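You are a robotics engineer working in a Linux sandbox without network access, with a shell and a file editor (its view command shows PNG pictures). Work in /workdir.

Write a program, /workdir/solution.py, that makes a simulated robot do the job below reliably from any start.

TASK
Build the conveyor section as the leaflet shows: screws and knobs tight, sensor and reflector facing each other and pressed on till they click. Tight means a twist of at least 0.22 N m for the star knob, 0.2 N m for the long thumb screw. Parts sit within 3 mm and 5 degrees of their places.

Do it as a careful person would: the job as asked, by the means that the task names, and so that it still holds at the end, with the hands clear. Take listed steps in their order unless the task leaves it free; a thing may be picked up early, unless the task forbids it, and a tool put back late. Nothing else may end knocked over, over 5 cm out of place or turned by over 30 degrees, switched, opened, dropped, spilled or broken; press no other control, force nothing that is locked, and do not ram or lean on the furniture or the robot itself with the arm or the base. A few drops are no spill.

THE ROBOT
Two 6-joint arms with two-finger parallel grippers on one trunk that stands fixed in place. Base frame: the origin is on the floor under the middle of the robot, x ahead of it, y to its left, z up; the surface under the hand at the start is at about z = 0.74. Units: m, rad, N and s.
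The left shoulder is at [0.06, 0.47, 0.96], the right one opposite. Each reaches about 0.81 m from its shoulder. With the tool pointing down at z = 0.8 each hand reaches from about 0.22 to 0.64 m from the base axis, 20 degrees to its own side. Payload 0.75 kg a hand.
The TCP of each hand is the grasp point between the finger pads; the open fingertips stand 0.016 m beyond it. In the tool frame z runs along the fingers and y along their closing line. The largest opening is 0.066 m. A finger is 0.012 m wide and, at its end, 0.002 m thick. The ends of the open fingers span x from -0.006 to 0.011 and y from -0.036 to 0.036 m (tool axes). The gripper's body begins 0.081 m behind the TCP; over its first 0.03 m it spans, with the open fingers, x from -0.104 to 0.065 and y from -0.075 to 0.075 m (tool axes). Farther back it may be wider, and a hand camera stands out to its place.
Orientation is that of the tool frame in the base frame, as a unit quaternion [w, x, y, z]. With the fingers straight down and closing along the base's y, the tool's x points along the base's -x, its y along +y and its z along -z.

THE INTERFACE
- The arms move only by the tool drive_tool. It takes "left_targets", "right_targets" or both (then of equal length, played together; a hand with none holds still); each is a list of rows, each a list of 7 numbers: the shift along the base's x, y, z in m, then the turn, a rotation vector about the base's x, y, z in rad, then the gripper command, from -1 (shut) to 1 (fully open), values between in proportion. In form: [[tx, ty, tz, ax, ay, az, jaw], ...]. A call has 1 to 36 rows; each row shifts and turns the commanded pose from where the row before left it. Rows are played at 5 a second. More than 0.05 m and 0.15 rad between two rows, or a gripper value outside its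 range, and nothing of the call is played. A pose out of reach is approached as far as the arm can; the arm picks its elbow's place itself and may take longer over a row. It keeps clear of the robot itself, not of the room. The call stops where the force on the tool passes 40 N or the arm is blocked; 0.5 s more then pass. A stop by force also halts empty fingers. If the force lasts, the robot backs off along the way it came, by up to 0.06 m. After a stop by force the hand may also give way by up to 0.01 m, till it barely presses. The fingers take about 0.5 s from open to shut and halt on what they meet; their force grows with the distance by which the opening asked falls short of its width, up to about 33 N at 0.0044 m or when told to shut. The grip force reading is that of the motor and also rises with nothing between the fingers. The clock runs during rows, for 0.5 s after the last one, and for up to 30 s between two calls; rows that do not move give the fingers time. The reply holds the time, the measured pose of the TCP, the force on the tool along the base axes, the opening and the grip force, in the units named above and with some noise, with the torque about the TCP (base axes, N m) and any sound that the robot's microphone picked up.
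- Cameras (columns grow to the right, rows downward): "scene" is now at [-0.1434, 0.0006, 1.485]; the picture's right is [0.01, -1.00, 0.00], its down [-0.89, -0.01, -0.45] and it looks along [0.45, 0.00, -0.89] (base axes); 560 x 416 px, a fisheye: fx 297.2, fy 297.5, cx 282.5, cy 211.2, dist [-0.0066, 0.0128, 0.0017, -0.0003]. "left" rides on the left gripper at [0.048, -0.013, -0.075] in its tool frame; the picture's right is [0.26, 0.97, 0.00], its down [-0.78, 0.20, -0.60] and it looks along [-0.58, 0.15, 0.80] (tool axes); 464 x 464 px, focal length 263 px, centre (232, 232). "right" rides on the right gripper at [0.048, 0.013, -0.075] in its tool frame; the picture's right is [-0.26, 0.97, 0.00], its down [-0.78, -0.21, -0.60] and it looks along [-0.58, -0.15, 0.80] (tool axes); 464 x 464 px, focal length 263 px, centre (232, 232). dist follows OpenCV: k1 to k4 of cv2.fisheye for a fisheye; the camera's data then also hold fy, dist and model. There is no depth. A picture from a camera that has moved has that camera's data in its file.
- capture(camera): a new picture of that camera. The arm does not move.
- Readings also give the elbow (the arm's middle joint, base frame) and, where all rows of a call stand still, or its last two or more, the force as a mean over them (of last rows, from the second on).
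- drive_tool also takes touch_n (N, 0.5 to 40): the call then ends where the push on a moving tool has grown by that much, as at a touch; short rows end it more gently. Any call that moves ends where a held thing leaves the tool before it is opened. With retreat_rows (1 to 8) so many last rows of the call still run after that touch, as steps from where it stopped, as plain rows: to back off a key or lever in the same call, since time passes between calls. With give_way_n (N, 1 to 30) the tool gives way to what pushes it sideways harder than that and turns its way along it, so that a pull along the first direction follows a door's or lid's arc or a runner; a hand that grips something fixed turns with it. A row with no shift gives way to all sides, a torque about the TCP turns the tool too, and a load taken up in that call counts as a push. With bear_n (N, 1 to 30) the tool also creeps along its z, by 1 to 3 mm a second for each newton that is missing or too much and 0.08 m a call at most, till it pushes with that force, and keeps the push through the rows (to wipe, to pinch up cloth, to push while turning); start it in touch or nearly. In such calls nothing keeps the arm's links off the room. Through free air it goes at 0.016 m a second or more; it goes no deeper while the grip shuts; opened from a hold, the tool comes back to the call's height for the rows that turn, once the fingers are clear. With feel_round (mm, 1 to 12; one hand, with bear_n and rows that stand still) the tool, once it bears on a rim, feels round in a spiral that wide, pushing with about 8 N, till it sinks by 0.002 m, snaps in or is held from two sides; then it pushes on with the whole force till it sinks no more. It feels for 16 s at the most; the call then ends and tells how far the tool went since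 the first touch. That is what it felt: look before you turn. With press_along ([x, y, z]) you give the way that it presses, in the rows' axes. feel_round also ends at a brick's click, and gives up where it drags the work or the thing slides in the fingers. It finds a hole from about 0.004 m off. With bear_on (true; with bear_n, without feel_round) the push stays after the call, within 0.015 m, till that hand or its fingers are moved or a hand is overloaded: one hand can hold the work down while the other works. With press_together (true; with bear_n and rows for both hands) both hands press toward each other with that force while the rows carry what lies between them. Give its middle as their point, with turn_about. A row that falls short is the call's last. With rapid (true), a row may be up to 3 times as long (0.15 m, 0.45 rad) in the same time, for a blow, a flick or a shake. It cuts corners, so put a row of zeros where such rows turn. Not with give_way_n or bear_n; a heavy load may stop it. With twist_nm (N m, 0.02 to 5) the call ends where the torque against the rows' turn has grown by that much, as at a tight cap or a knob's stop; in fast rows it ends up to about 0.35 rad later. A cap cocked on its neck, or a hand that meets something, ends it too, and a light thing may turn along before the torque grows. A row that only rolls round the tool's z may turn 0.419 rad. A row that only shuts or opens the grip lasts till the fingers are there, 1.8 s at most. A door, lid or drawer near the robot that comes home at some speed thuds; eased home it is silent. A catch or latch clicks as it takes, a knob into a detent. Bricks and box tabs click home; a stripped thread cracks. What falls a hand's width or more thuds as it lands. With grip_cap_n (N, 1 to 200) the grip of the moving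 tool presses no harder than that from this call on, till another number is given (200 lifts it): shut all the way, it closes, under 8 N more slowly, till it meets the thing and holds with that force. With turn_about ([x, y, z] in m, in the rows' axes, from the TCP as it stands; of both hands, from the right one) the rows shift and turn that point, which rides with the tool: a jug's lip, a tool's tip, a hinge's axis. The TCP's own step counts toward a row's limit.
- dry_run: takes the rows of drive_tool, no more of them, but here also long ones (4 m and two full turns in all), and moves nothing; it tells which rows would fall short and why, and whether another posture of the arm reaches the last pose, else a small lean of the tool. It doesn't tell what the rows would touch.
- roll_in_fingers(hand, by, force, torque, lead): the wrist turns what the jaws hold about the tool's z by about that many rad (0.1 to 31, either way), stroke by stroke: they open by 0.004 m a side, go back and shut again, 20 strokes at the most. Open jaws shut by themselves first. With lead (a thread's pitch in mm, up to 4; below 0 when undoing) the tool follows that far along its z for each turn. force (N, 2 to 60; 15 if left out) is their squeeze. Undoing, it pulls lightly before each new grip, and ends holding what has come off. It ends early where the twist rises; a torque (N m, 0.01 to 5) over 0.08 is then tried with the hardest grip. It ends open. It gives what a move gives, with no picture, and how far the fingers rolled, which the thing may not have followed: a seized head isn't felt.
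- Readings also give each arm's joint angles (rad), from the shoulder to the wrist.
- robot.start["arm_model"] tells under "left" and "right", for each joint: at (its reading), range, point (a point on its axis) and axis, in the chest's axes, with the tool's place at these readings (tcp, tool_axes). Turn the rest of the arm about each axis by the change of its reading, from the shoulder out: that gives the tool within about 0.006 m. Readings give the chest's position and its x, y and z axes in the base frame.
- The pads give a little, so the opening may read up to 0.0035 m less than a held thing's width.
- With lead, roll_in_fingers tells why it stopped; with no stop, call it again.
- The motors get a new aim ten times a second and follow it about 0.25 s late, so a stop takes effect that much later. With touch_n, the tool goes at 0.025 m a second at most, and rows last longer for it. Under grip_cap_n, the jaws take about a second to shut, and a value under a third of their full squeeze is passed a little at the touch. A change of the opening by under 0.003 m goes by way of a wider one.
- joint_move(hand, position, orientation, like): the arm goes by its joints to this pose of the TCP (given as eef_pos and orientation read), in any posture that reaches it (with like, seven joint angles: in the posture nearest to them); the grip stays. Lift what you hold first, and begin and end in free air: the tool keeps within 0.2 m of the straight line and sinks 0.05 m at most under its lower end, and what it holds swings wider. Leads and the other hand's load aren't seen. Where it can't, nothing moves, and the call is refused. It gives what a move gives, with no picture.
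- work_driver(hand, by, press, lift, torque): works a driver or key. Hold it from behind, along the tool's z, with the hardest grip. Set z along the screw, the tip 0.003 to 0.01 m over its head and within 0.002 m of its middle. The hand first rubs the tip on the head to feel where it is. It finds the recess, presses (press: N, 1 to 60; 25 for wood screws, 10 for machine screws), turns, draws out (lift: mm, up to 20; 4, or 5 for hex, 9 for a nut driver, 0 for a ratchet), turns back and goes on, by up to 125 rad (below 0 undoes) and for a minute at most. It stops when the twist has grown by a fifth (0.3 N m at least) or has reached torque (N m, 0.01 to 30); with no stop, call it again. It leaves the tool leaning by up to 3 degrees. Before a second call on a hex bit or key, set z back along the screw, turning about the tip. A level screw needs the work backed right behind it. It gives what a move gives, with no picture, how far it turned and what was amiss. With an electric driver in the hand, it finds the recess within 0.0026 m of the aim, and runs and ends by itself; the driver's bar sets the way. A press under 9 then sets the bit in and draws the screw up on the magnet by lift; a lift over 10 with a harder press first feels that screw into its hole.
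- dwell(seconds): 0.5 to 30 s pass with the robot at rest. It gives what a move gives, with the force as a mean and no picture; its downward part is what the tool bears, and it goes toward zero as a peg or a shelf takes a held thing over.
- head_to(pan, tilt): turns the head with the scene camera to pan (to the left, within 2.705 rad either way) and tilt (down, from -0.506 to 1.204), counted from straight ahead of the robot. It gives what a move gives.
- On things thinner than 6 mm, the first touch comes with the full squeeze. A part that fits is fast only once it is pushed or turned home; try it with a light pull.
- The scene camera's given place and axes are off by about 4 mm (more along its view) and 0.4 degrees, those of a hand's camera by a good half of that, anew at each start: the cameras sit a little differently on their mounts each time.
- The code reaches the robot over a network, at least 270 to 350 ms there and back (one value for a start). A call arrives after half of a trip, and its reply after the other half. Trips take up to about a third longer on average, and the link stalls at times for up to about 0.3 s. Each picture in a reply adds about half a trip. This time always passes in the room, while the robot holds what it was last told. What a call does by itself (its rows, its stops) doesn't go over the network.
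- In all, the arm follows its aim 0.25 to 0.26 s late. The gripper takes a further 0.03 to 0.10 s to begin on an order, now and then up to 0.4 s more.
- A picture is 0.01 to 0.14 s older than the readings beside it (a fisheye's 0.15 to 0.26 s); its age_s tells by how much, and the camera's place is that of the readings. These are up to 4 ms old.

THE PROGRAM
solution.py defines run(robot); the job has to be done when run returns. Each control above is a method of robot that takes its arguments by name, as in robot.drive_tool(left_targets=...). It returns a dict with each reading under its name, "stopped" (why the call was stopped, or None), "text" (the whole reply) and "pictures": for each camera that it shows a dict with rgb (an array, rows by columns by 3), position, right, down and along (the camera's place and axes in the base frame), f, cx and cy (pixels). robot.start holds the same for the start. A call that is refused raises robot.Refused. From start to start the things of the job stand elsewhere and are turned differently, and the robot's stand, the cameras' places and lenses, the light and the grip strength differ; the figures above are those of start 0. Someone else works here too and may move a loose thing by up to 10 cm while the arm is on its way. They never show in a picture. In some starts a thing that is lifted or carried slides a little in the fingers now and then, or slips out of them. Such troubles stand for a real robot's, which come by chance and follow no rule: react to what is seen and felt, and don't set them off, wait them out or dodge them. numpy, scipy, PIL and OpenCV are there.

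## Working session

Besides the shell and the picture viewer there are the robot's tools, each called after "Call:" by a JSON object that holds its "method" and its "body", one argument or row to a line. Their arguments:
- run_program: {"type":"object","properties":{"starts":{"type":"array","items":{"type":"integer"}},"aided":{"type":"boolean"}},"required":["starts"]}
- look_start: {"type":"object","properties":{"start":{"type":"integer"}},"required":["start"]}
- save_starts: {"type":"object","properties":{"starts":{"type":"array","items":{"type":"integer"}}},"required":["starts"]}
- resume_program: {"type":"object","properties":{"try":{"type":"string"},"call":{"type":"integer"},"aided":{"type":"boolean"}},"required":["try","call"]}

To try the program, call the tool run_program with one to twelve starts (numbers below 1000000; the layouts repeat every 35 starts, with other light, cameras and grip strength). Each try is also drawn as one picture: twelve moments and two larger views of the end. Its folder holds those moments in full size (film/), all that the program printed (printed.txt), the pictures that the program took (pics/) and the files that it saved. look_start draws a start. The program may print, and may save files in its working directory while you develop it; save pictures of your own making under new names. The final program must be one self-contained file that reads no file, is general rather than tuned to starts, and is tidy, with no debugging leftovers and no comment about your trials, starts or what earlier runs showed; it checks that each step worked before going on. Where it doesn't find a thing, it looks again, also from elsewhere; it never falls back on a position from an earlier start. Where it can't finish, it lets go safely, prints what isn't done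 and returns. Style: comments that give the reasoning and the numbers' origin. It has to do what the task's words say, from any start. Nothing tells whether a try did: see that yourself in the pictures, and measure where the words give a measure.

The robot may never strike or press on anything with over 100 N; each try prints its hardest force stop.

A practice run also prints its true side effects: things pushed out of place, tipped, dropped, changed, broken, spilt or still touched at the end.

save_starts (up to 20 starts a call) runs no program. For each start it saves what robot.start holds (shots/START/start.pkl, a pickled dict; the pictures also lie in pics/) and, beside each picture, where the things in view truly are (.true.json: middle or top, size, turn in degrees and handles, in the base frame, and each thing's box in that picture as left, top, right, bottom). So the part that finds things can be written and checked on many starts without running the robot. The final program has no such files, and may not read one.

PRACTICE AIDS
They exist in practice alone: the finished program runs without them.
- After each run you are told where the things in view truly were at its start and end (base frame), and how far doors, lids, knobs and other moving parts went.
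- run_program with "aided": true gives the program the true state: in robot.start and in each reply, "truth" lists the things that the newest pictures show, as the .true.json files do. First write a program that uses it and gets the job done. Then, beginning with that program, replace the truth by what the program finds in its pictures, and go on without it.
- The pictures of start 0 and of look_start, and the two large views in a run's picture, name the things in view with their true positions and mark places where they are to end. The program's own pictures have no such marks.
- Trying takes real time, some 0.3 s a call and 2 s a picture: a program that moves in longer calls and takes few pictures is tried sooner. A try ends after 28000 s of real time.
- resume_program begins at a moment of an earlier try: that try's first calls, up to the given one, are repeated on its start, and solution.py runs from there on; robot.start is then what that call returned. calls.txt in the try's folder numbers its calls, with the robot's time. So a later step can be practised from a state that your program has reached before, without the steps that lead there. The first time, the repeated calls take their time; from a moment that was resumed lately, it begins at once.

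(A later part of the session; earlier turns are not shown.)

```bash
cd /workdir; cat src/p5_robot.py
```

```text
# ---------------------------------------------------------------- the arms

OPEN = 0.066
PLANAR = [0, 1, 5]  # the parts of a nudge that keep a thing flat on the table
UNEXPLAINED = np.linalg.inv(spread(0.4, (0.25, 0.25, 0.1)))  # what is left of a frame sighting after calibration


class Trouble(Exception):
    """A step has failed; its caller tries again or reports it."""


def finger_lines(width):
    """The straight edges of both fingers in the tool frame, fitted to hand-camera pictures at six openings."""
    s = Shape(3)
    for m in (-1, 1):
        y = width / MM / 2 + 0.12
        s.path((8.3, m * y, 15.9), (-1.9, m * y, 15.9), (-25.3, m * (y + 6.4), -50))
        s.path((8.3, m * (y + 1), 15.9), (15.25, m * (y + 17.5), -20))
    return s


def finger_solids(width):
    """Corner points (tool frame) of each finger's wedge and of the block that carries it."""
    wedge = [(8.3, 0, 15.9), (-1.9, 0, 15.9), (8.3, 1, 15.9), (-30, 7.7, -63), (21, 31, -50), (21, 5, -50), (-30, 40, -63)]
    block = [(x, y, z) for y in (6, 48) for x, z in ((20, -41), (28, -47), (33, -54), (33, -60), (20, -66), (-12, -70))]
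    return [(np.array(corners) * MM + (0, width / 2, 0)) * (1, m, 1) for m in (-1, 1) for corners in (wedge, block)]


class Arm:
    """One arm. Its joints read a few degrees off, sag and stick; this class takes and gives true poses."""

    def __init__(self, rig, side):
        self.rig, self.side = rig, side
        self.offset = np.zeros(6)  # true joint angles less their readings
        m = SIGN[side]
        self.told_shoulder = np.array([0.06, 0.47 * m, 0.96])
        self.shoulder = self.told_shoulder.copy()  # where it must be for the true joint angles to fit
        self.told_mount = at(47.7, -12.67 * m, -75.25, rot(EZ * (90 - 14.866 * m) * DEG) @ rot(EX * -36.664 * DEG))
        self.mount = self.told_mount  # the camera's true pose in the tool frame
        self.mount_score = 0.4
        self.aim = self.told_joints()  # the joint angles that the commanded pose stands for
        self.jaw = 1.0
        self.thing = None  # the part that it holds
        self.held = self.gripped = None  # that part's pose in the tool frame: as last seen, and as first gripped
        self.origin = None  # where it was taken from
        self.grip_width = 0.0
        self.keenness = 0.6  # the score that a true fit reaches with this camera in this light
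        self.trim = np.zeros((6, 2))  # per joint: corrections to the modelled sag and friction
        self.trim_spread = np.tile(np.diag([4e-3, 2e-3]) ** 2, (6, 1, 1))

    # -- what is read

    def reading(self, name):
        return np.array(self.rig.last[f"{self.side}_{name}"], float)

    def told_joints(self):
        """Joint readings, sharpened with the TCP reading, which has one more decimal."""
        m = -SIGN[self.side]
        q = self.reading("joint angles")[[0, 1, 3, 4, 5, 6]] * (m, 1, 1, m, 1, m)
        T, J = forward(self.told_shoulder, q)
        w, x, y, z = self.reading("orientation")
        told = pose(Rotation.from_quat([x, y, z, w]).as_matrix(), self.reading("eef_pos"))
        scale = np.repeat([1 / 5e-5, 1 / 6e-4], 3)
        A = np.vstack([J * scale[:, None], np.eye(6) / 4e-4])
        return q + np.linalg.lstsq(A, np.r_[gap(told, T) * scale, np.zeros(6)], rcond=None)[0]

    def joints(self):
        return self.told_joints() + self.offset

    def tool(self):
        return forward(self.shoulder, self.joints())[0]

    def stretch(self, T):
        """Distance from shoulder to wrist; the straight arm has 0.606 m."""
        return norm(T[:3, 3] - HAND * T[:3, 2] - self.shoulder)

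    def azimuth(self, point):
        return math.atan2(point[1] - self.shoulder[1], point[0] - self.shoulder[0])

    def width(self):
        return float(self.reading("gripper_width"))

    def look(self):
        view = View(self.rig.call("capture", camera=self.side)["pictures"][self.side])
        view.told_joints = inverse(self.told_shoulder, view.T @ inv(self.told_mount))
        view.side, view.width = self.side, self.width()
        self.place_view(view)
        for solid in finger_solids(view.width):
            corners = view.pixels(carry(view.tool, solid)).clip(-2000, 2500)
            cv2.fillConvexPoly(view.blind, cv2.convexHull(corners.astype(np.int32)), 1)
        view.blind = cv2.dilate(view.blind, np.ones((7, 7), np.uint8))
        return view

    def place_view(self, view):
        view.tool = forward(self.shoulder, view.told_joints + self.offset)[0]
        view.T = view.tool @ self.mount

    def find_mount(self, view):
        """Finds how the camera sits on the hand from where the fingers appear in its picture."""
        lines, blind = finger_lines(view.width), view.blind
        view.blind, view.T = np.zeros_like(blind), self.told_mount
        grid = np.arange(-3, 3.1, 0.75) * MM
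        slides = np.array([(x, y, z) for x in grid for y in grid for z in grid[::2] * 1.3])
        best = slides[np.argmax(view.agreement(lines.points + slides[:, None], lines.tangents))]
        eye = self.told_mount[:3, 3]
        lines.points = lines.points - eye  # so that the fit turns about the camera
        found = fit(view, lines, pose(p=eye + best), spread(1.7, 0.2), pose(p=eye), (5, 3, 2, 1.5, 1.0, 1.0))
        if found.score > self.mount_score:
            self.mount, self.mount_score = inv(found.T @ pose(p=-eye)) @ self.told_mount, found.score
        view.blind = blind
        self.place_view(view)

    # -- moving

    def lag(self, q, way):
        """How far the aim must lie beyond q for the joints to get there going this way (-1 to 1 each).
        Sag and friction are from slow to-and-fro moves at three reaches."""
        T = forward(self.shoulder, q)[0]
        out = norm((T[:3, 3] - 0.12 * T[:3, 2] - self.shoulder)[:2])
        sag = np.array([0, -0.041 * out, -0.0085, 0, 0, 0])
        friction = np.array([0.002 + 0.007 * out, 0.029 * out, 0.0085, 0.0015, 0.001, 0.0035])
        return sag + self.trim[:, 0] + way * (friction + self.trim[:, 1])

    def learn_lag(self, before, way):
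        """A Kalman step on the trims from where the joints came to rest in free air."""
        q = self.told_joints()
        way = np.where(np.abs(q - before) > 0.002, np.where(np.abs(way) == 1, way, np.sign(q - before)), way)
        surprise = self.aim - q - self.lag(q + self.offset, way)
        self.trim_spread += np.diag([0.7e-3, 0.2e-3]) ** 2
        for j in np.flatnonzero(np.abs(way) == 1):
            h = np.array([1, way[j]])
            gain = self.trim_spread[j] @ h / (h @ self.trim_spread[j] @ h + 0.003 ** 2)
            self.trim[j] += gain * np.clip(surprise[j], -0.02, 0.02)
            self.trim_spread[j] -= np.outer(gain, h @ self.trim_spread[j])

    def reset_aim(self):
        """Takes the load off the arm and makes the commanded pose known again, by a joint move to where it is."""
        q = self.joints()
        aim = q - self.offset + self.lag(q, 0)
        T = forward(self.told_shoulder, aim)[0]
        x, y, z, w = Rotation.from_matrix(T[:3, :3]).as_quat()
        m = -SIGN[self.side]
        try:
            self.rig.call("joint_move", hand=self.side, position=T[:3, 3].tolist(), orientation=[w, x, y, z],
                          like=np.insert(aim * (m, 1, 1, m, 1, m), 2, 0).tolist())
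            self.aim = aim
        except Trouble:  # close to the robot's own body only rows are allowed
            self.follow([q], free=False)

    def rows(self, path):
        """Rows that lead through these true joint angles, with sag and friction allowed for."""
        rows, last, way = [], self.joints(), np.zeros(6)
        for q in path:
            # A joint that need not move is aimed at the middle of its friction, where it stays put.
            moving = np.abs(q - last) > 0.0012
            way = np.where(moving, np.sign(q - last), way)
            last = np.where(moving, q, last)
            aim = q - self.offset + self.lag(q, way)
            step = gap(forward(self.told_shoulder, aim)[0], forward(self.told_shoulder, self.aim)[0])
            count = math.ceil(max(norm(step[:3]) / 0.049, norm(step[3:]) / 0.147, 1))
            rows += [[*(step / count).tolist(), self.jaw]] * count
            self.aim = aim
        return rows, way

    def play(self, rows, **options):
        """Plays rows and tells why they were stopped, if they were."""
        for k in range(0, len(rows), 36):
            reply = self.rig.call("drive_tool", **{self.side + "_targets": rows[k:k + 36]}, **options)
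            stopped = reply["stopped"] or ("out of reach" if "out of reach" in reply["text"] else None)
            if stopped:
                self.aim = self.told_joints()
                if self.thing and "left the tool" in stopped:
                    raise Trouble(f"the {self.thing.name} slipped out of the fingers")
                return stopped
        return None

    def follow(self, path, free=True, **options):
        before = self.told_joints()
        rows, way = self.rows(path)
        stopped = self.play(rows, **options)
        if free and not stopped:
            self.learn_lag(before, way)
        return stopped

    def line(self, start, goal, speed):
        """Joint angles along a straight line of the tool, easing in and out."""
        d = gap(goal, start)
        count = math.ceil(max(norm(d[:3]) / (speed * 0.2), norm(d[3:]) / 0.1, 1))
        return [inverse(self.shoulder, nudged(start, d * s)) for s in ease(count)]

    def move(self, goal, speed=0.12, **options):
        return self.follow(self.line(self.tool(), goal, speed), **options)

    def settle(self, goal, within=0.8 * MM, tries=4):
        """Corrects a short way until the TCP reads close to the goal."""
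        for _ in range(tries):
            error = gap(goal, self.tool())
            if norm(error[:3]) < within and norm(error[3:]) < 0.5 * DEG:
                break
            self.move(goal)

    def route(self, goal, step):
        """Tool poses from here to the goal along a straight line of the joints (so within their ranges), at an
        evenly changing height. Every second one is the end of a row."""
        start = self.tool()
        a, b = (inverse(self.shoulder, T) for T in (start, goal))
        shares = np.r_[0, ease(math.ceil(max(norm(gap(goal, start)[:3]) / step, np.abs(b - a).max() / 0.125, 1)))]
        shares = np.interp(np.arange(0, len(shares) - 0.9, 0.5), np.arange(len(shares)), shares)
        poses = [forward(self.shoulder, a + (b - a) * s)[0] for s in shares]
        return [at_height(T, start[2, 3] * (1 - s) + goal[2, 3] * s) for T, s in zip(poses, shares)]

    def set_jaws(self, width):
        """The opening that the fingers take during the next rows."""
        self.jaw = float(np.clip(2 * width / OPEN - 1, -1, 1))

    def grip(self, width):
        self.set_jaws(width)
        self.play([[0] * 6 + [self.jaw]])
        return self.width()

    def holds(self):
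        """A grip that has gone slack is given a moment, to see whether the fingers close on the part again."""
        if self.thing and self.reading("finger_force") < 8:
            self.rig.call("dwell", seconds=1.0)
        return self.thing is not None and self.width() > self.grip_width - 0.005

    def roll(self, to, step=0.42, **options):
        """Turns the last joint alone to this angle."""
        turn = to - self.offset[5] - self.aim[5]
        count = max(1, math.ceil(abs(turn) / step))
        axis = forward(self.told_shoulder, self.aim)[0][:3, 2]
        self.aim = self.aim + np.eye(6)[5] * turn
        return self.play([[0, 0, 0, *(axis * turn / count).tolist(), self.jaw]] * count, rapid=step > 0.147, **options)

    def twist(self):
        """The torque against a forward roll, less the wrist's own friction (it reads 0.07 N m when turning freely)."""
        return float(-self.reading("ft_torque") @ self.tool()[:3, 2]) - 0.07

    def bear_round(self, wanted):
        """Rolls on in small steps until the wanted twist is borne, and gives the highest twist. Sliding fingers
        bite best where a knob's lobes spread them, which comes round every 0.63 rad, but they also walk off sideways."""
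        self.reset_aim()
        start, gripped, highest = self.joints()[5], self.tool(), 0.0
        for turn in np.arange(0.03, 0.7, 0.035):
            self.roll(start + turn, 0.12)
            highest = max(highest, self.twist())
            say("     bear %.3f %.2f" % (self.joints()[5] - start, self.twist()), mmdeg(gap(self.tool(), gripped))[:2])
            if highest >= wanted or norm(gap(self.tool(), gripped)[:2]) > 3 * MM:
                break
        return highest

    def tug(self):
        """A light pull upward; tells whether the held part comes along. One that is fast gives by 2 mm at most."""
        self.reset_aim()
        low = self.tool()
        self.follow([inverse(self.shoulder, raised(low, z * MM)) for z in (4, 8, 8)], free=False)
        rise = gap(self.tool(), low)[2]
        say("   tug %.1f" % (rise / MM), self.reading("wrist_force"))
        self.reset_aim()
        return rise > 3.5 * MM


def ease(count):
    """Shares of a move at the end of each row: full rows in the middle, shorter ones at both ends."""
    steps = np.ones(count) if count < 3 else np.r_[0.5, np.ones(count - 1), 0.4, 0.1]
    return np.cumsum(steps) / steps.sum()


class Rig:
    """Both arms, and a least-squares estimate of their errors from all sightings of the frame.
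    Each arm has nine unknowns (six joint offsets and its shoulder's place); the frame has three
    for each spell in which it stood still."""

    def __init__(self, robot):
        self.robot, self.last = robot, robot.start
        self.arms = {side: Arm(self, side) for side in SIGN}
        self.spells, self.sightings = [], []
        self.doubt = None
        self.heard = ""  # all sounds since this was last cleared

    def call(self, name, **arguments):
        try:
            reply = getattr(self.robot, name)(**arguments)
        except self.robot.Refused as refusal:
            raise Trouble(f"a move was refused ({refusal})") from None
        self.last = {**self.last, **reply}
        self.heard += f" {reply.get('heard') or ''}"
        return reply

    @property
    def frame(self):
        return self.spells[-1]["pose"]

    def frame_moved(self, shift, turn, to=None):
        """Begins a new spell: the frame is now within these deviations of the given pose, or of its last."""
        self.spells.append(dict(pose=self.frame if to is None else to, expected=to,
                                weight=np.diag(np.array([shift, shift, turn]) ** -2)))
        self.solve()

    def effects(self, arm, told_joints, spell):
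        """The camera's pose, and how the unknowns nudge the frame as seen by it against its estimate."""
        tool, J = forward(arm.shoulder, told_joints + arm.offset)
        lever = np.eye(6)
        lever[:3, 3:] = np.cross(np.eye(3), self.spells[spell]["pose"][:3, 3] - tool[:3, 3]).T
        H, k = np.zeros((6, 18 + 3 * len(self.spells))), 9 * (arm.side == "right")
        H[:, k:k + 9] = np.c_[lever @ J, np.eye(6, 3)]
        H[PLANAR, 18 + 3 * spell + np.arange(3)] = -1
        return tool @ arm.mount, H

    def frame_prior(self, view):
        H = self.effects(self.arms[view.side], view.told_joints, len(self.spells) - 1)[1]
        return np.linalg.inv(H @ self.doubt @ H.T + UNEXPLAINED)

    def absorb(self, view, found):
        weight = found.sureness @ np.linalg.inv(np.eye(6) + UNEXPLAINED @ found.sureness)
        self.sightings.append((self.arms[view.side], view.told_joints, len(self.spells) - 1,
                               inv(view.T) @ found.T, weight))
        self.solve()
        self.arms[view.side].place_view(view)

    def solve(self):
        unknowns = np.eye(18 + 3 * len(self.spells))
        for _ in range(4):
            terms = []  # (residual, its derivative by the unknowns, weight)
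            for k, arm in zip((0, 9), self.arms.values()):
                # Seen in practice: the wrist joints read off by degrees, the others by under one,
                # and in front of the shoulder the TCP still lies within a few millimetres of its reading.
                terms.append((arm.offset, unknowns[k:k + 6], np.diag((np.array([1, 0.6, 0.7, 3, 3, 3]) * DEG) ** -2)))
                ahead = pose(DOWN, (0.45, arm.told_shoulder[1], 0.8))
                T, J = forward(arm.shoulder, inverse(arm.told_shoulder, ahead) + arm.offset)
                terms.append((gap(T, ahead)[:3], np.c_[J[:3], np.eye(3)] @ unknowns[k:k + 9], np.eye(3) / 0.005 ** 2))
            for k, spell in enumerate(self.spells):
                H, expected = unknowns[18 + 3 * k:21 + 3 * k], spell["expected"]
                if expected is None:
                    H, expected = H - unknowns[15 + 3 * k:18 + 3 * k], self.spells[k - 1]["pose"]
                terms.append((gap(spell["pose"], expected)[PLANAR], H, spell["weight"]))
            for arm, told_joints, k, seen, weight in self.sightings:
                camera, H = self.effects(arm, told_joints, k)
                terms.append((gap(camera @ seen, self.spells[k]["pose"]), H, weight))
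            self.doubt = np.linalg.inv(sum(H.T @ W @ H for _, H, W in terms))
            step = -self.doubt @ sum(H.T @ W @ r for r, H, W in terms)
            for k, arm in zip((0, 9), self.arms.values()):
                arm.offset, arm.shoulder = arm.offset + step[k:k + 6], arm.shoulder + step[k + 6:k + 9]
            for spell, (x, y, turn) in zip(self.spells, step[18:].reshape(-1, 3)):
                spell["pose"] = nudged(spell["pose"], np.array([x, y, 0, 0, 0, turn]))
            if np.abs(step).max() < 2e-4:
                break
```

```bash
cd /workdir; cat src/p6_bench.py
```

```text
# ---------------------------------------------------------------- moving about and looking

SPARE = 0.012  # how much wider than a part the fingers come down
DECK = np.array([0.212, 0.833])  # front and top of the deck under the arms, with the berth that dry_run shows it is given


@lru_cache(maxsize=None)
def hand_points(width_mm):
    """Points on the fingers, and a coarser grid on the gripper's body and camera, in the tool frame."""
    fingers = []
    for m in (-1, 1):
        for z in np.arange(16, -64, -5.0):
            back = 16 - z
            for x, y in ((8.3 + 0.25 * back, 0), (8.3 + 0.2 * back, 1 + 0.46 * back),
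                         (-2 - 0.36 * back, 0.1 * back), (-2 - 0.3 * back, 1 + 0.46 * back)):
                fingers.append((x, m * (width_mm / 2 + y), z))
        fingers += [(x, m * (width_mm / 2 + y), z) for y in (8, 20, 33, 46) for x, z in ((22, -43), (33, -56))]
    xs, ys = np.linspace(-104, 65, 13), np.linspace(-75, 75, 11)
    body = [(x, y, z) for x in xs for y in ys for z in (-81, -110, -140)
            if z == -81 or x in xs[[0, -1]] or y in ys[[0, -1]]]
    body += [(x, y, -68) for x in (38, 52) for y in (-30, -15, 0, 15, 30)]
    body += [(x, y, z) for x in (-35, 35) for y in (-35, 35) for z in (-175, -215)]  # the wrist
    return np.array(fingers) * MM, np.array(body) * MM


def clearance(points, solids, least=0.02):
    """The least distance of the points from the table, the deck and the solids (shape, pose), up to a limit."""
    least = min(least, points[:, 2].min() - TABLE, np.linalg.norm((points[:, ::2] - DECK).clip(0), axis=1).min())
    for shape, T in solids:
        local = carry(inv(T), points)
        near = ((local > shape.bounds[0] - least) & (local < shape.bounds[1] + least)).all(1)
        if near.any():
            least = min(least, shape.distance(local[near]).min())
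    return least


def hand_clearance(T, width, solids):
    """How far the hand at T stays from the solids; its body has to keep 6 mm more than its fingers."""
    fingers, body = hand_points(round(width / MM))
    return min(clearance(carry(T, fingers), solids), clearance(carry(T, body), solids, 0.026) - 0.006)


def viewpoint(arm, point, distance, yaw=0.0, lean=0.0, tip=0.0):
    """A tool pose that shows the point above the fingers in the picture. The tool leans away
    from the shoulder at least by lean, and further if it cannot reach otherwise."""
    for lean in np.arange(lean, 60 * DEG, 3 * DEG):
        R = rot(EZ * arm.azimuth(point)) @ rot(EY * -lean) @ rot(EX * tip) @ rot(EZ * yaw) @ DOWN
        sight = unit([-0.27, 0.1 * SIGN[arm.side], 1])
        T = pose(R, point - R @ (sight * distance + arm.mount[:3, 3]))
        if arm.stretch(T) < 0.585:
            break
    return T


class Bench:
    """What is known of the things on the table, and the looking that keeps it true."""

    def __init__(self, rig):
        self.rig, self.arms, self.things = rig, list(rig.arms.values()), []
        self.busy = None  # the arm that is out over the table
        self.head_fix = np.eye(4)  # takes what the head's camera sees to where the hands find it
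        self.top = None  # the cells of the bench's top

    def solids(self, without=None):
        for thing in self.things:
            if thing.seat is not None:
                thing.T = self.rig.frame @ thing.seat
        frame = [(FRAME, self.rig.frame)] if self.rig.spells else []
        return frame + [(t.shape, t.T) for t in self.things if t is not without]

    def nearest_arm(self, point):
        return min(self.arms, key=lambda arm: norm(arm.shoulder - point) - 0.03 * (arm is self.busy))

    def go(self, arm, goal):
        """Takes the hand to a pose, rising only where something is in the way. A part is carried low and slowly."""
        solids, start = self.solids(arm.thing), arm.tool()
        points = np.vstack(hand_points(round(max(arm.width(), (arm.jaw + 1) / 2 * OPEN) / MM)))
        steps = arm.route(goal, 0.024 if arm.thing else 0.04)
        floors = np.array([T[2, 3] for T in steps])
        if arm.thing:
            points = np.vstack([points, carry(arm.held, arm.thing.shape.skin)])
            floors[1:-1] = floors.min()

        def clear(T):
            # The arm trails its rows, so the middle of a way needs more room than its ends. 21 mm clear the empty rack.
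            room = min(0.021, 0.002 + 0.3 * min(norm(T[:3, 3] - end[:3, 3]) for end in (start, goal)))
            return clearance(carry(T, points), solids, 0.022) > room

        needs = np.array([floors[0]] + [next((z for z in np.arange(floor, 1.15, 0.008) if clear(at_height(T, z))), np.inf)
                                        for T, floor in zip(steps[1:], floors[1:])])
        if np.isinf(needs).any():
            raise Trouble(f"the {arm.side} arm found no clear way")
        # Rows cut corners, so the hand is up a row before each obstacle and stays up for a row after it.
        apart = np.abs(np.subtract.outer(*[np.arange(len(steps))] * 2))
        heights = (needs - 0.02 * (apart - 2 * (needs > floors)).clip(0)).max(1)
        over = [at_height(T, z) for T, z in zip(steps, heights)]
        up, down = (arm.line(A, B, 0.12) if abs(A[2, 3] - B[2, 3]) > 0.003 else [] for A, B in ((start, over[0]), (over[-1], goal)))
        stopped = arm.follow(up + [inverse(arm.shoulder, T) for T in over[2::2]] + down)
        if stopped:
            raise Trouble(f"the {arm.side} arm was stopped on its way ({stopped})")

    def park(self, arm):
        self.go(arm, pose(rot(EZ * 0.5 * SIGN[arm.side]) @ DOWN, (0.3, 0.6 * SIGN[arm.side], 1.0)))

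    def use(self, arm):
        """Only one arm is out over the table at a time."""
        if self.busy not in (None, arm):
            self.park(self.busy)
        self.busy = arm

    def look(self, arm, without=None):
        view = arm.look()
        view.screens = self.solids(without)
        return view

    def look_at(self, kind, T, distance, arm=None, yaw=0.0):
        """A hand picture of a place. Long parts get to lie across the picture, where the fingers hide none of them."""
        centre = carry(T, kind.shape.middle)
        arm = arm or self.nearest_arm(centre)
        if kind in (RAIL, ROLLER, STOP):
            yaw += np.clip(wrap(2 * (heading(T) - arm.azimuth(centre)) + math.pi * (kind is not STOP)) / 2, -1.1, 1.1)
        self.use(arm)
        if not arm.thing:
            arm.set_jaws(OPEN)
        self.go(arm, viewpoint(arm, centre, distance, yaw))
        return self.look(arm)

    def overview(self, pan=0.0, tilt=0.85):
        """The whole bench from the head, with the arms out of the way."""
        self.use(None)
        self.rig.call("head_to", pan=pan, tilt=tilt)
        self.rig.call("dwell", seconds=0.5)
        view = View(self.rig.call("capture", camera="scene")["pictures"]["scene"])
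        view.T = self.head_fix @ view.T
        return Overview(view)

    # -- the frame

    def find_frame(self):
        """Finds the leaflet, which is in the way of the hands, and the frame."""
        for pan, tilt in ((0, 0.85), (0.25, 1.0), (-0.25, 0.7)):
            sight = self.overview(pan, tilt)
            leaflet = sight.find_large(LEAFLET, 0.77, range(-40, 41, 2))
            if leaflet.score > 0.5:  # true fits score over 0.6
                self.things = [t for t in self.things if t.kind is not LEAFLET] + [Thing(LEAFLET, leaflet.T)]
                sight.view.blind |= sight.silhouette(LEAFLET.shape, leaflet.T)
            frame = sight.find_large(BASE, 0.48, range(0, 360, 3))
            self.rig.note("scene frame", sight.view, frame, Thing(BASE, frame.T))
            if frame.score > 0.38:  # true fits score over 0.45, false ones about 0.3
                self.rig.frame_moved(0.01, 0.02, flat(*frame.T[:2, 3], heading(frame.T)))
                return
        raise Trouble("the frame was not found")

    def sight_frame(self, view, least=None):
        """Finds the frame in a hand picture and feeds it to the filter. Gives its pose as seen, or None."""
        rig = self.rig
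        prior = rig.frame_prior(view)
        deviation = np.sqrt(np.diag(np.linalg.inv(prior)))
        if deviation[3:5].max() > 0.7 * DEG:
            starts = search_aim(view, FRAME, rig.frame)
        elif deviation[:2].max() > 2.5 * MM:
            starts = search(view, FRAME, rig.frame, 2.5 * deviation[:2].max(), np.linspace(-2.5, 2.5, 9) * deviation[5])
        else:
            starts = [rig.frame]
        fits = [fit(view, FRAME, T, prior, rig.frame, (8, 6, 4, 3, 2, 1.5, 1.5)) for T in starts]
        found = max(fits, key=lambda f: f.score, default=Fit(None))
        rig.note("frame", view, found, None)
        view.frame_score = found.score
        if found.count < 40 and deviation[:2].max() < 2.5 * MM:  # it is all but hidden, and was seen a moment ago
            return rig.frame
        if found.count < 40 or found.score < (least or 0.65 * rig.arms[view.side].keenness):
            return None
        seen = inv(view.T) @ found.T
        rig.absorb(view, found)
        return view.T @ seen

    def calibrate(self, arm):
        """Looks at the frame from several sides, which shows how far each joint reads off."""
        self.use(arm)
        scores = []
        for yaw, lean, tip, distance in ((0, 15, 0, 0.32), (-55, 25, 15, 0.27), (55, 5, -15, 0.27), (0, 0, 0, 0.22),
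                                         (30, 25, 0, 0.3), (-30, 10, 0, 0.3), (0, 30, 0, 0.35)):
            self.go(arm, viewpoint(arm, carry(self.rig.frame, (0, 0, 0.04)), distance, yaw * DEG, lean * DEG, tip * DEG))
            view = self.look(arm)
            arm.find_mount(view)
            if self.sight_frame(view, 0.44) is not None:  # true fits score 0.48 to 0.85
                scores.append(view.frame_score)
            if len(scores) == 4:
                arm.keenness = np.mean(scores)
                return
        raise Trouble(f"the {arm.side} hand camera could not make out the frame")

    def check_frame(self):
        """Looks at the frame from above. If it is not where it was, it is sought close by, and then from the head."""
        for attempt in range(3):
            view = self.look_at(BASE, self.rig.frame, 0.26 + 0.03 * attempt, self.busy)
            if self.sight_frame(view) is not None:
                return
            self.rig.frame_moved(0.015, 0.06)
            if self.sight_frame(view) is not None:
                return
            if attempt == 1:
                self.find_frame()
        raise Trouble("the frame could not be made out")

    # -- the loose parts

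    def missing(self, kind):
        return STOCK[kind][0] - sum(t.kind is kind for t in self.things)

    def take_stock(self, view, strictness=1.2):
        """Notes the missing parts that a hand picture shows whole: the large ones first, and the best fits first."""
        sight = Overview(view, self.top)
        sight.account_for(view.screens)
        self.rig.note("stock", view, Fit(None), None)
        near = grown(self.top, 5) & (np.linalg.norm(level(GRID, 0) - view.T[:3, 3], axis=2) < 0.48)
        for large in (True, False):
            finds = [(kind, found) for kind in STOCK if self.missing(kind) and (kind.shape.size > 0.1) == large
                     for found in sight.find(kind, self.missing(kind) + 2, near)]
            while finds:
                merits = [sight.merit(kind, found) / STOCK[kind][1] * (self.missing(kind) > 0) for kind, found in finds]
                kind, found = finds.pop(np.argmax(merits))
                say("   merit %.2f" % max(merits), kind.name, carry(found.T, kind.shape.middle)[:2], "score %.2f" % found.score)
                if max(merits) < strictness:
                    break
                self.things.append(Thing(kind, found.T))
                sight.account_for([(kind.shape, found.T)])
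                view.screens = view.screens + [(kind.shape, found.T)]

    def seek(self, kinds):
        """Looks closely wherever the head sees something that might be a missing part. What is still missing
        is sought again from other sides, all over the bench, and less and less strictly."""
        for yaw, strictness in ((0.0, 1.5), (0.8, 1.2), (-0.8, 0.85)):
            if not any(self.missing(kind) for kind in kinds):
                break
            sight = self.overview()
            self.top = sight.bench
            reach = np.min([np.linalg.norm(GRID - arm.shoulder[:2], axis=2) for arm in self.arms], 0) < 0.8
            for kind in kinds:
                sight.account_for(self.solids())
                for guess in sight.guesses(kind, 2 * STOCK[kind][0] + 3, grown(self.top, 5) & reach):
                    sight.account_for(self.solids())
                    if self.missing(kind) and sight.tint(kind, guess) > 0.15:
                        say("guess", kind.name, guess[:2, 3], "%.2f" % sight.tint(kind, guess))
                        self.take_stock(self.look_at(kind, guess, 0.22 + 0.45 * kind.shape.size, yaw=yaw), strictness)
            for y, x in product((-0.5, -0.3, -0.1, 0.1, 0.3, 0.5), (0.33, 0.48, 0.63)) if yaw > 0 else ():
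                if any(self.missing(kind) for kind in kinds if kind is not BLOCK):
                    say("sweep", x, y, [k.name for k in kinds if self.missing(k)])
                    self.take_stock(self.look_at(KNOB, flat(x, y), 0.33), strictness)

    def locate(self, view, thing, span, turns):
        """Fits a lying part near where it is thought to be; tells whether it is there."""
        if thing.kind is ROLLER and thing.seat is not None:  # its slot tells more than its shiny sides
            seen = self.sight_frame(view)
            thing.T = (self.rig.frame if seen is None else seen) @ thing.seat
            fits = [fit(view, thing.shape, thing.T, spread(0.7, 0.3), reaches=(3, 2, 1.5, 1.5))]
        else:
            fits = [fit(view, thing.shape, T, thing.kind.freedom(span), reaches=(4, 3, 2, 1.5, 1.5))
                    for rest in thing.kind.rests(thing.T) for T in search(view, thing.shape, rest, span, turns, 6)]
        found = max(fits, key=lambda f: f.score, default=Fit(None))
        self.rig.note(thing.name, view, found, thing)
        if found.score < 0.5 * self.rig.arms[view.side].keenness:
            return False
        thing.T = found.T
        if thing.seat is not None:
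            thing.seat = inv(self.rig.frame) @ found.T
        return True

    def inspect(self, thing, arm=None):
        """Looks at a part from above, to learn just how it lies. If it is gone, looks round the place for it."""
        view = self.look_at(thing.kind, thing.T, 0.17 + 0.3 * thing.shape.size, arm)
        turns = np.arange(0, 360 / thing.kind.turns, 8) if thing.kind.turns != 2 else np.arange(-6, 7, 2)
        if not self.locate(view, thing, 0.012, turns * DEG):
            self.lose(thing)

    def lose(self, thing):
        self.things.remove(thing)
        self.take_stock(self.look_at(KNOB, flat(*thing.centre[:2]), 0.36))
        raise Trouble(f"the {thing.name} is no longer where it was")

    def blocked(self):
        """The cells that are off the bench or taken by things that are not known, such as the rollers' rack."""
        sight = self.overview()
        sight.account_for(self.solids(), 3)
        return sight.blocked()

    def free_places(self, thing, kept_clear):
        """Poses in which a part would lie on free bench, each with a cost that is higher if it is cramped."""
        kind, places = thing.kind, []
        free = ~(self.blocked() | cells_under(self.solids(thing)) | kept_clear)
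        for yaw in np.arange(0, 180, {RAIL: 10, KNOB: 180, STOP: 30}.get(kind, 45)) * DEG:
            fits, roomy = (overlap(free, grown(footprint(kind, yaw), cells))[::3, ::3] > 0.999 for cells in (5, 7))
            for half in (0, math.pi)[:1 + (kind.turns == 1)]:
                T = kind.lying(0, 0, yaw + half)
                places += [(0.1 * (not wide), shifted(T, (*point, 0))) for point, wide in zip(GRID[::3, ::3][fits], roomy[fits])]
        return places
```

```bash
cd /workdir; cat src/p7_hands.py
```

```text
# ---------------------------------------------------------------- picking and placing

# approach: the tool's pose in the frame of the part as it lies; opening: of the fingers as they come down.
Way = namedtuple("Way", "cost approach opening")
Plan = namedtuple("Plan", "cost arm grasp approach opening")
Origin = namedtuple("Origin", "tool part on_frame")


def strain(arm, T):
    """How awkward a tool pose is for the arm, or None if it cannot take it."""
    reach = arm.stretch(T)
    if not 0.22 < reach < 0.598:
        return None
    q = inverse(arm.shoulder, T)
    if (np.minimum(q - JOINT_LOW, JOINT_HIGH - q) < (0.15, 0.04, 0.15, 0.15, 0.15, 0.15)).any() or abs(q[3]) > 1.9 or q[4] < 0.25:
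        return None
    return ((angle_between(T[:3, 2], -EZ) / 0.6) ** 2 + (max(reach - 0.57, 0) / 0.025) ** 2 + (q[5] / 4) ** 2
            + (max(q[1] - 1.07, 0) / 0.08) ** 2)


def easiest(arm, options, solids, limit=np.inf):
    """Of options (tool pose, opening, cost) the easiest that the hand can come down to, as (cost, index), or None."""
    ranked = []
    for k, (T, _, extra) in enumerate(options):
        low = strain(arm, T) if extra + (angle_between(T[:3, 2], -EZ) / 0.6) ** 2 < limit else None
        high = None if low is None else strain(arm, raised(T, 0.035))
        if high is not None:
            ranked.append((max(low, high) + extra, k))
    best = None
    for cost, k in sorted(ranked):
        if cost < limit:
            T, opening, _ = options[k]
            room = hand_clearance(T, opening, solids)
            if room > 1.5 * MM:
                room = min([room] + [hand_clearance(raised(T, up), opening, solids) for up in (0.012, 0.025, 0.04)])
            cost += max(0.0, 1 - room / 0.005)
            if room > 1.5 * MM and cost < limit:
                limit, best = cost, (cost, k)
    return best


def approaches(kind, T, grasp):
    """The ways to come at a lying part for a grasp, as options for easiest(). Far out, or beside something,
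    the hand may have to come askew; the closing fingers then swivel the part on the table."""
    if kind is ROLLER:
        T = righted(kind, T)
    axis, rolls = {ROLLER: (EX, range(-36, 37, 6)), SCREW: (EZ, range(-36, 37, 6)), RAIL: (EX, range(-24, 25, 12)),
                   STOP: (EY, range(-24, 25, 12)), KNOB: (EZ, range(0, 360, 24))}.get(kind, (EZ, [0]))
    pads, options = carry(T @ grasp.tool, PAD), []
    for roll, skew in product(rolls, grasp.skews):
        tool = T @ pose(rot(axis * roll * DEG)) @ grasp.tool
        if kind in (RAIL, STOP):
            tool = shifted(tool, pads - carry(tool, PAD))
        tool = swivelled(tool, carry(tool, PAD), EZ * skew * DEG)
        for spare in (SPARE, 0.007):
            opening = min(grasp.width + spare + abs(skew) * 0.55 * MM, OPEN)
            tips = carry(tool, [(x, m * (opening / 2 + MM), 0.016) for x in (-0.002, 0.008) for m in (-1, 1)])
            # A shallower grip keeps the tips off the table.
            lift = np.clip(TABLE + 0.003 - tips[:, 2].min(), 0, 0.008 if kind is ROLLER else 0.003)
            cost = (abs(skew) + abs(roll) * (kind in (RAIL, STOP))) / 10 + 0.7 * (spare < SPARE) + 200 * lift
            options.append((raised(tool, lift), opening, cost))
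    return options


class Station:
    """A pose at which a part is to be taken up or put down, and the easiest ways for the hands to be there."""

    def __init__(self, kind, T, solids, taking):
        self.kind, self.T, self.taking, self.known = kind, T, taking, {}
        self.solids = solids + [(kind.shape, T)] * taking

    def way(self, arm, grasp, limit):
        tried, way = self.known.get((arm, id(grasp)), (0, None))
        if way is None and limit > tried and norm(self.T[:2, 3] - arm.shoulder[:2]) < 0.82:
            options = (approaches(self.kind, self.T, grasp) if self.taking else
                       [(G @ grasp.tool, grasp.width + SPARE, 0) for G in self.kind.alike(self.T)])
            if choice := easiest(arm, options, self.solids, limit):
                way = Way(choice[0], inv(self.T) @ options[choice[1]][0], options[choice[1]][1])
            self.known[arm, id(grasp)] = limit, way
        return way if way and way.cost < limit else None


class Hands(Bench):
    """The picking up, carrying and setting down of parts."""

    def station(self, thing, T=None, taking=False):
        """Where a part now lies, to take it from, or else the given pose."""
        solids = self.solids(thing)
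        return Station(thing.kind, thing.T if T is None else T, solids, taking or T is None)

    def plan(self, start, goal, upright=False, limit=20.0):
        """The easiest way to take a part from one station to another in one grip, or None."""
        best = None
        ends = sorted((start, goal), key=lambda s: -len(s.known))  # what is known already is asked first
        for arm, grasp in product(self.arms, start.kind.grasps):
            if (upright and grasp.lean) or max(norm(s.T[:2, 3] - arm.shoulder[:2]) for s in ends) > 0.82:
                continue
            one = ends[0].way(arm, grasp, limit - grasp.cost)
            other = one and ends[1].way(arm, grasp, limit - grasp.cost - one.cost)
            if other:
                limit = one.cost + other.cost + grasp.cost
                best = Plan(limit, arm, grasp, *(one if ends[0] is start else other)[1:])
        return best

    def pick(self, thing, plan):
        arm, grasp = plan.arm, plan.grasp
        self.use(arm)
        arm.set_jaws(plan.opening)
        top = carry(thing.T, thing.shape.skin)[:, 2].max()
        rise = top + 0.008 - carry(thing.T @ plan.approach, hand_points(round(plan.opening / MM))[0])[:, 2].min()
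        self.go(arm, raised(thing.T @ plan.approach, rise))
        if not self.locate(self.look(arm, thing), thing, 0.003, [0]):
            self.lose(thing)
        goal = thing.T @ plan.approach
        arm.settle(raised(goal, rise))
        if arm.move(goal, speed=0.05):
            raise Trouble(f"the fingers met something on the way down to the {thing.name}")
        arm.settle(goal, 1.5 * MM, 1)
        held = inv(arm.tool()) @ goal @ inv(grasp.tool)
        between_pads = carry(inv(arm.tool()) @ thing.T @ grasp.tool, PAD) * (1, 0, 1)  # they centre it
        held = shifted(held, between_pads - carry(held @ grasp.tool, PAD))
        reading = arm.grip(0)
        say("  grip %.1f of %.1f" % (reading / MM, grasp.width / MM), mmdeg(gap(arm.tool(), goal)))
        if abs(reading + 0.0015 - grasp.width) > 0.005:
            raise Trouble(f"the grip on the {thing.name} closed to {reading / MM:.0f} mm")
        arm.thing, arm.held, arm.gripped, arm.grip_width = thing, held, held, reading
        arm.origin = Origin(arm.tool(), thing.T, thing.seat is not None)
        thing.seat = None
        arm.move(raised(arm.tool(), 0.02), speed=0.05)
        self.see_held(arm)

    def see_held(self, arm):
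        """Measures how a part sits in the fingers. It stays centred between the pads, but can slide and swing."""
        thing = arm.thing
        view = self.look(arm, thing)
        if not arm.holds():
            raise Trouble(f"the {thing.name} slipped out of the fingers")
        axes, pads, expected = view.tool[:3, :3], carry(view.tool, PAD), view.tool @ arm.gripped
        lever = np.eye(6)
        lever[:3, 3:] = -np.cross(np.eye(3), expected[:3, 3] - pads).T
        tight, loose = (lever.T @ spread(shift, turn, axes) @ lever for shift, turn in
                        (((1, 0.5, 0.4), (0.3, 0.5, 1)), ((4, 0.5, 4), (0.3, 8, 1))))
        found = max((fit(view, thing.shape, T, tight, reaches=(10, 7, 5, 3, 2, 1.5, 1.5))
                     for T in spins(expected, EZ, thing.kind.lobes)), key=lambda f: f.score)
        if thing.kind is KNOB and found.count:  # it is gripped at any turn of its lobes
            arm.gripped = arm.gripped @ pose(rot(EZ * heading(inv(expected) @ found.T)))
        steps = np.arange(-10, 10.1, 1.25) * MM
        slides = np.array([axes @ (x, 0, z) for x in steps for z in steps])
        starts = []
        for swing in np.arange(-18, 18.1, 1.5) * DEG:
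            T = swivelled(found.T, pads, axes[:, 1] * swing)
            points, tangents = view.edges(thing.shape, T)
            if len(points) >= 12:
                some = slice(None, None, 1 + len(points) // 120)
                scores = view.agreement(points[some] + slides[:, None], tangents[some])
                starts.append((scores.max(), shifted(T, slides[np.argmax(scores)])))
        slid = max((fit(view, thing.shape, T, loose, reaches=(4, 3, 2, 1.5, 1.5))
                    for _, T in sorted(starts, key=lambda s: -s[0])[:4]), key=lambda f: f.score, default=Fit(None))
        thing.T = expected
        say("   slid? %.2f %.2f" % (found.score, slid.score), slid.count, slid.count and mmdeg(gap(inv(view.tool) @ slid.T, arm.gripped)))
        if slid.score > found.score + 0.12 and slid.count > 0.7 * found.count:
            found, arm.gripped = slid, inv(view.tool) @ slid.T
        self.rig.note("held " + thing.name, view, found, thing)
        if found.score > 0.4 * arm.keenness:
            thing.T = found.T
        arm.held = inv(view.tool) @ thing.T
        view.screens = view.screens + [(thing.shape, thing.T)]
        return view

    def best_goal(self, arm, goal):
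        """Of the poses that come to the same as the goal, the one that is easiest for the held part."""
        goals = arm.thing.kind.alike(goal)
        options = [(G @ inv(arm.held), arm.grip_width + SPARE, 0) for G in goals]
        choice = easiest(arm, options, self.solids(arm.thing)) or easiest(arm, options, [])
        if not choice:
            raise Trouble(f"the {arm.thing.name} cannot be brought there as it now sits in the fingers")
        return goals[choice[1]]

    def let_go(self, arm, back=0.04 * EZ):
        """Takes the load off the arm first, or it would spring as the fingers open."""
        arm.reset_aim()
        arm.grip(arm.grip_width + SPARE)
        arm.thing = None
        arm.move(shifted(arm.tool(), back), speed=0.06, free=False)
        arm.reset_aim()

    def set_down(self, arm, tool, goal, on_frame):
        """Lowers the held part, with the tool at about this pose, till it rests as it would at its goal."""
        thing = arm.thing
        self.go(arm, raised(tool, 0.015))
        self.see_held(arm)
        bottom, lowest = (carry(T, thing.shape.skin)[:, 2].min() for T in (goal, tool @ arm.held))
        tool = shifted(tool, np.r_[(carry(goal, thing.shape.middle) - carry(tool @ arm.held, thing.shape.middle))[:2], bottom - lowest])
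        arm.settle(raised(tool, 0.006), 1.2 * MM, 2)
        arm.move(raised(tool, -0.004), speed=0.03, free=False)
        say("  set down", mmdeg(gap(arm.tool() @ arm.held, goal)))
        thing.T = righted(thing.kind, shifted(goal, gap(arm.tool(), tool)[:3] * (1, 1, 0)))
        thing.seat = inv(self.rig.frame) @ thing.T if on_frame else None
        self.let_go(arm)

    def shift(self, thing, places, onward=None, limit=20.0):
        """Moves a part to one of the first of these places (cost, pose): the one that it is easiest to take it to and,
        if onward is given, to take it on from with a plan that costs less than the limit. Tells whether there was one."""
        start, tried, best = self.station(thing), [], (np.inf, None, None)
        for _, T in sorted(places, key=lambda p: p[0]):
            if len(tried) == 100 or 0.2 * len(tried) + 1 > best[0]:
                break
            if all(norm(gap(T, other) * (1, 1, 1, 0.08, 0.08, 0.08)) > 0.03 for other in tried):
                tried.append(T)
                left = min(best[0] - 0.2 * len(tried), 20)
                plan = self.plan(start, self.station(thing, T), limit=left)
                then = plan and (onward(self.station(thing, T, taking=True), min(limit, left - plan.cost)) if onward else plan._replace(cost=0))
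                if then:
                    best = (plan.cost + then.cost + 0.2 * len(tried), plan, T)
        _, plan, T = best
        if plan:
            say("shift", thing.name, T[:3, 3], "%.0f" % (heading(T) / DEG), plan.arm.side, "%.2f" % plan.cost, len(tried))
            self.pick(thing, plan)
            goal = self.best_goal(plan.arm, T)
            self.set_down(plan.arm, goal @ inv(plan.arm.held), goal, on_frame=T[2, 3] > TABLE + 0.03)
        return plan is not None

    def fetch(self, thing, seat, upright=False):
        """Gets a part into a hand that can bring it to its seat, if need be by way of places in between."""
        arm = None
        for hop in range(3):
            self.inspect(thing, arm)
            goal = self.station(thing, self.rig.frame @ seat)
            plan = self.plan(self.station(thing), goal, upright)
            if plan and (plan.cost < 6 or hop):
                break
            places = [(0, self.rig.frame @ rail.seat @ at(x, 0, 22)) for rail in self.things for x in (-128, -55, 55, 128)
                      if thing.kind is KNOB and rail.kind is RAIL and rail.seat is not None]
            places += self.free_places(thing, swept([self.rig.frame], 0.02))
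            giver, taker = (self.nearest_arm(point) for point in (thing.centre, goal.T[:3, 3]))
            shared = [(cost + max(norm(T[:2, 3] - giver.shoulder[:2]), norm(T[:2, 3] - taker.shoulder[:2]) + 0.08 * upright, 0.42)
                       + 0.1 * norm(T[:2, 3] - goal.T[:2, 3]) + 9 * (upright and norm(T[:2, 3] - taker.shoulder[:2]) > 0.59), T)
                      for cost, T in places]
            easy = [(cost + abs(norm(T[:2, 3] - giver.shoulder[:2]) - 0.42), T) for cost, T in places]
            if self.shift(thing, shared, lambda start, limit: self.plan(start, goal, upright, limit), plan.cost - 1.5 if plan else 12):
                arm = taker
            elif plan or not self.shift(thing, easy):
                break
        if plan is None:
            raise Trouble(f"neither hand can bring the {thing.name} to its place")
        say("plan", thing.name, plan.arm.side, "%.2f" % plan.cost, plan.grasp.lean, "%.0f" % (plan.opening / MM))
        self.pick(thing, plan)
        return plan.arm

    def recover(self):
        """After a trouble: puts back what is still held, and gets the hand open and clear."""
        arm = self.busy
        if arm is None:
            return
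        thing = arm.thing
        arm.reset_aim()
        if arm.holds() and arm.tug():
            arm.move(raised(arm.tool(), 0.032), speed=0.06, free=False)
            arm.reset_aim()
            return self.set_down(arm, *arm.origin)
        fell, arm.thing = arm.tool(), None
        arm.grip_width = max(arm.width(), arm.grip_width)
        self.let_go(arm)
        if thing:
            self.things.remove(thing)
            self.take_stock(self.look_at(KNOB, flat(*fell[:2, 3]), 0.36))


def righted(kind, T):
    """The same pose of a round part, turned about its axis to the way it is taken to lie."""
    if kind in (ROLLER, SCREW):
        return max(spins(T, EX if kind is ROLLER else EZ, range(0, 360, 2)), key=lambda S: S[2, :3] @ kind.rest[2, :3])
    return T


def swept(poses, margin):
    """The cells that the frame covers at any of these poses."""
    cells = np.zeros(GRID.shape[:2], bool)
    for T in poses:
        cells |= (np.abs((GRID - T[:2, 3]) @ T[:2, :2]) < FRAME.bounds[1][:2] + margin).all(2)
    return cells
```

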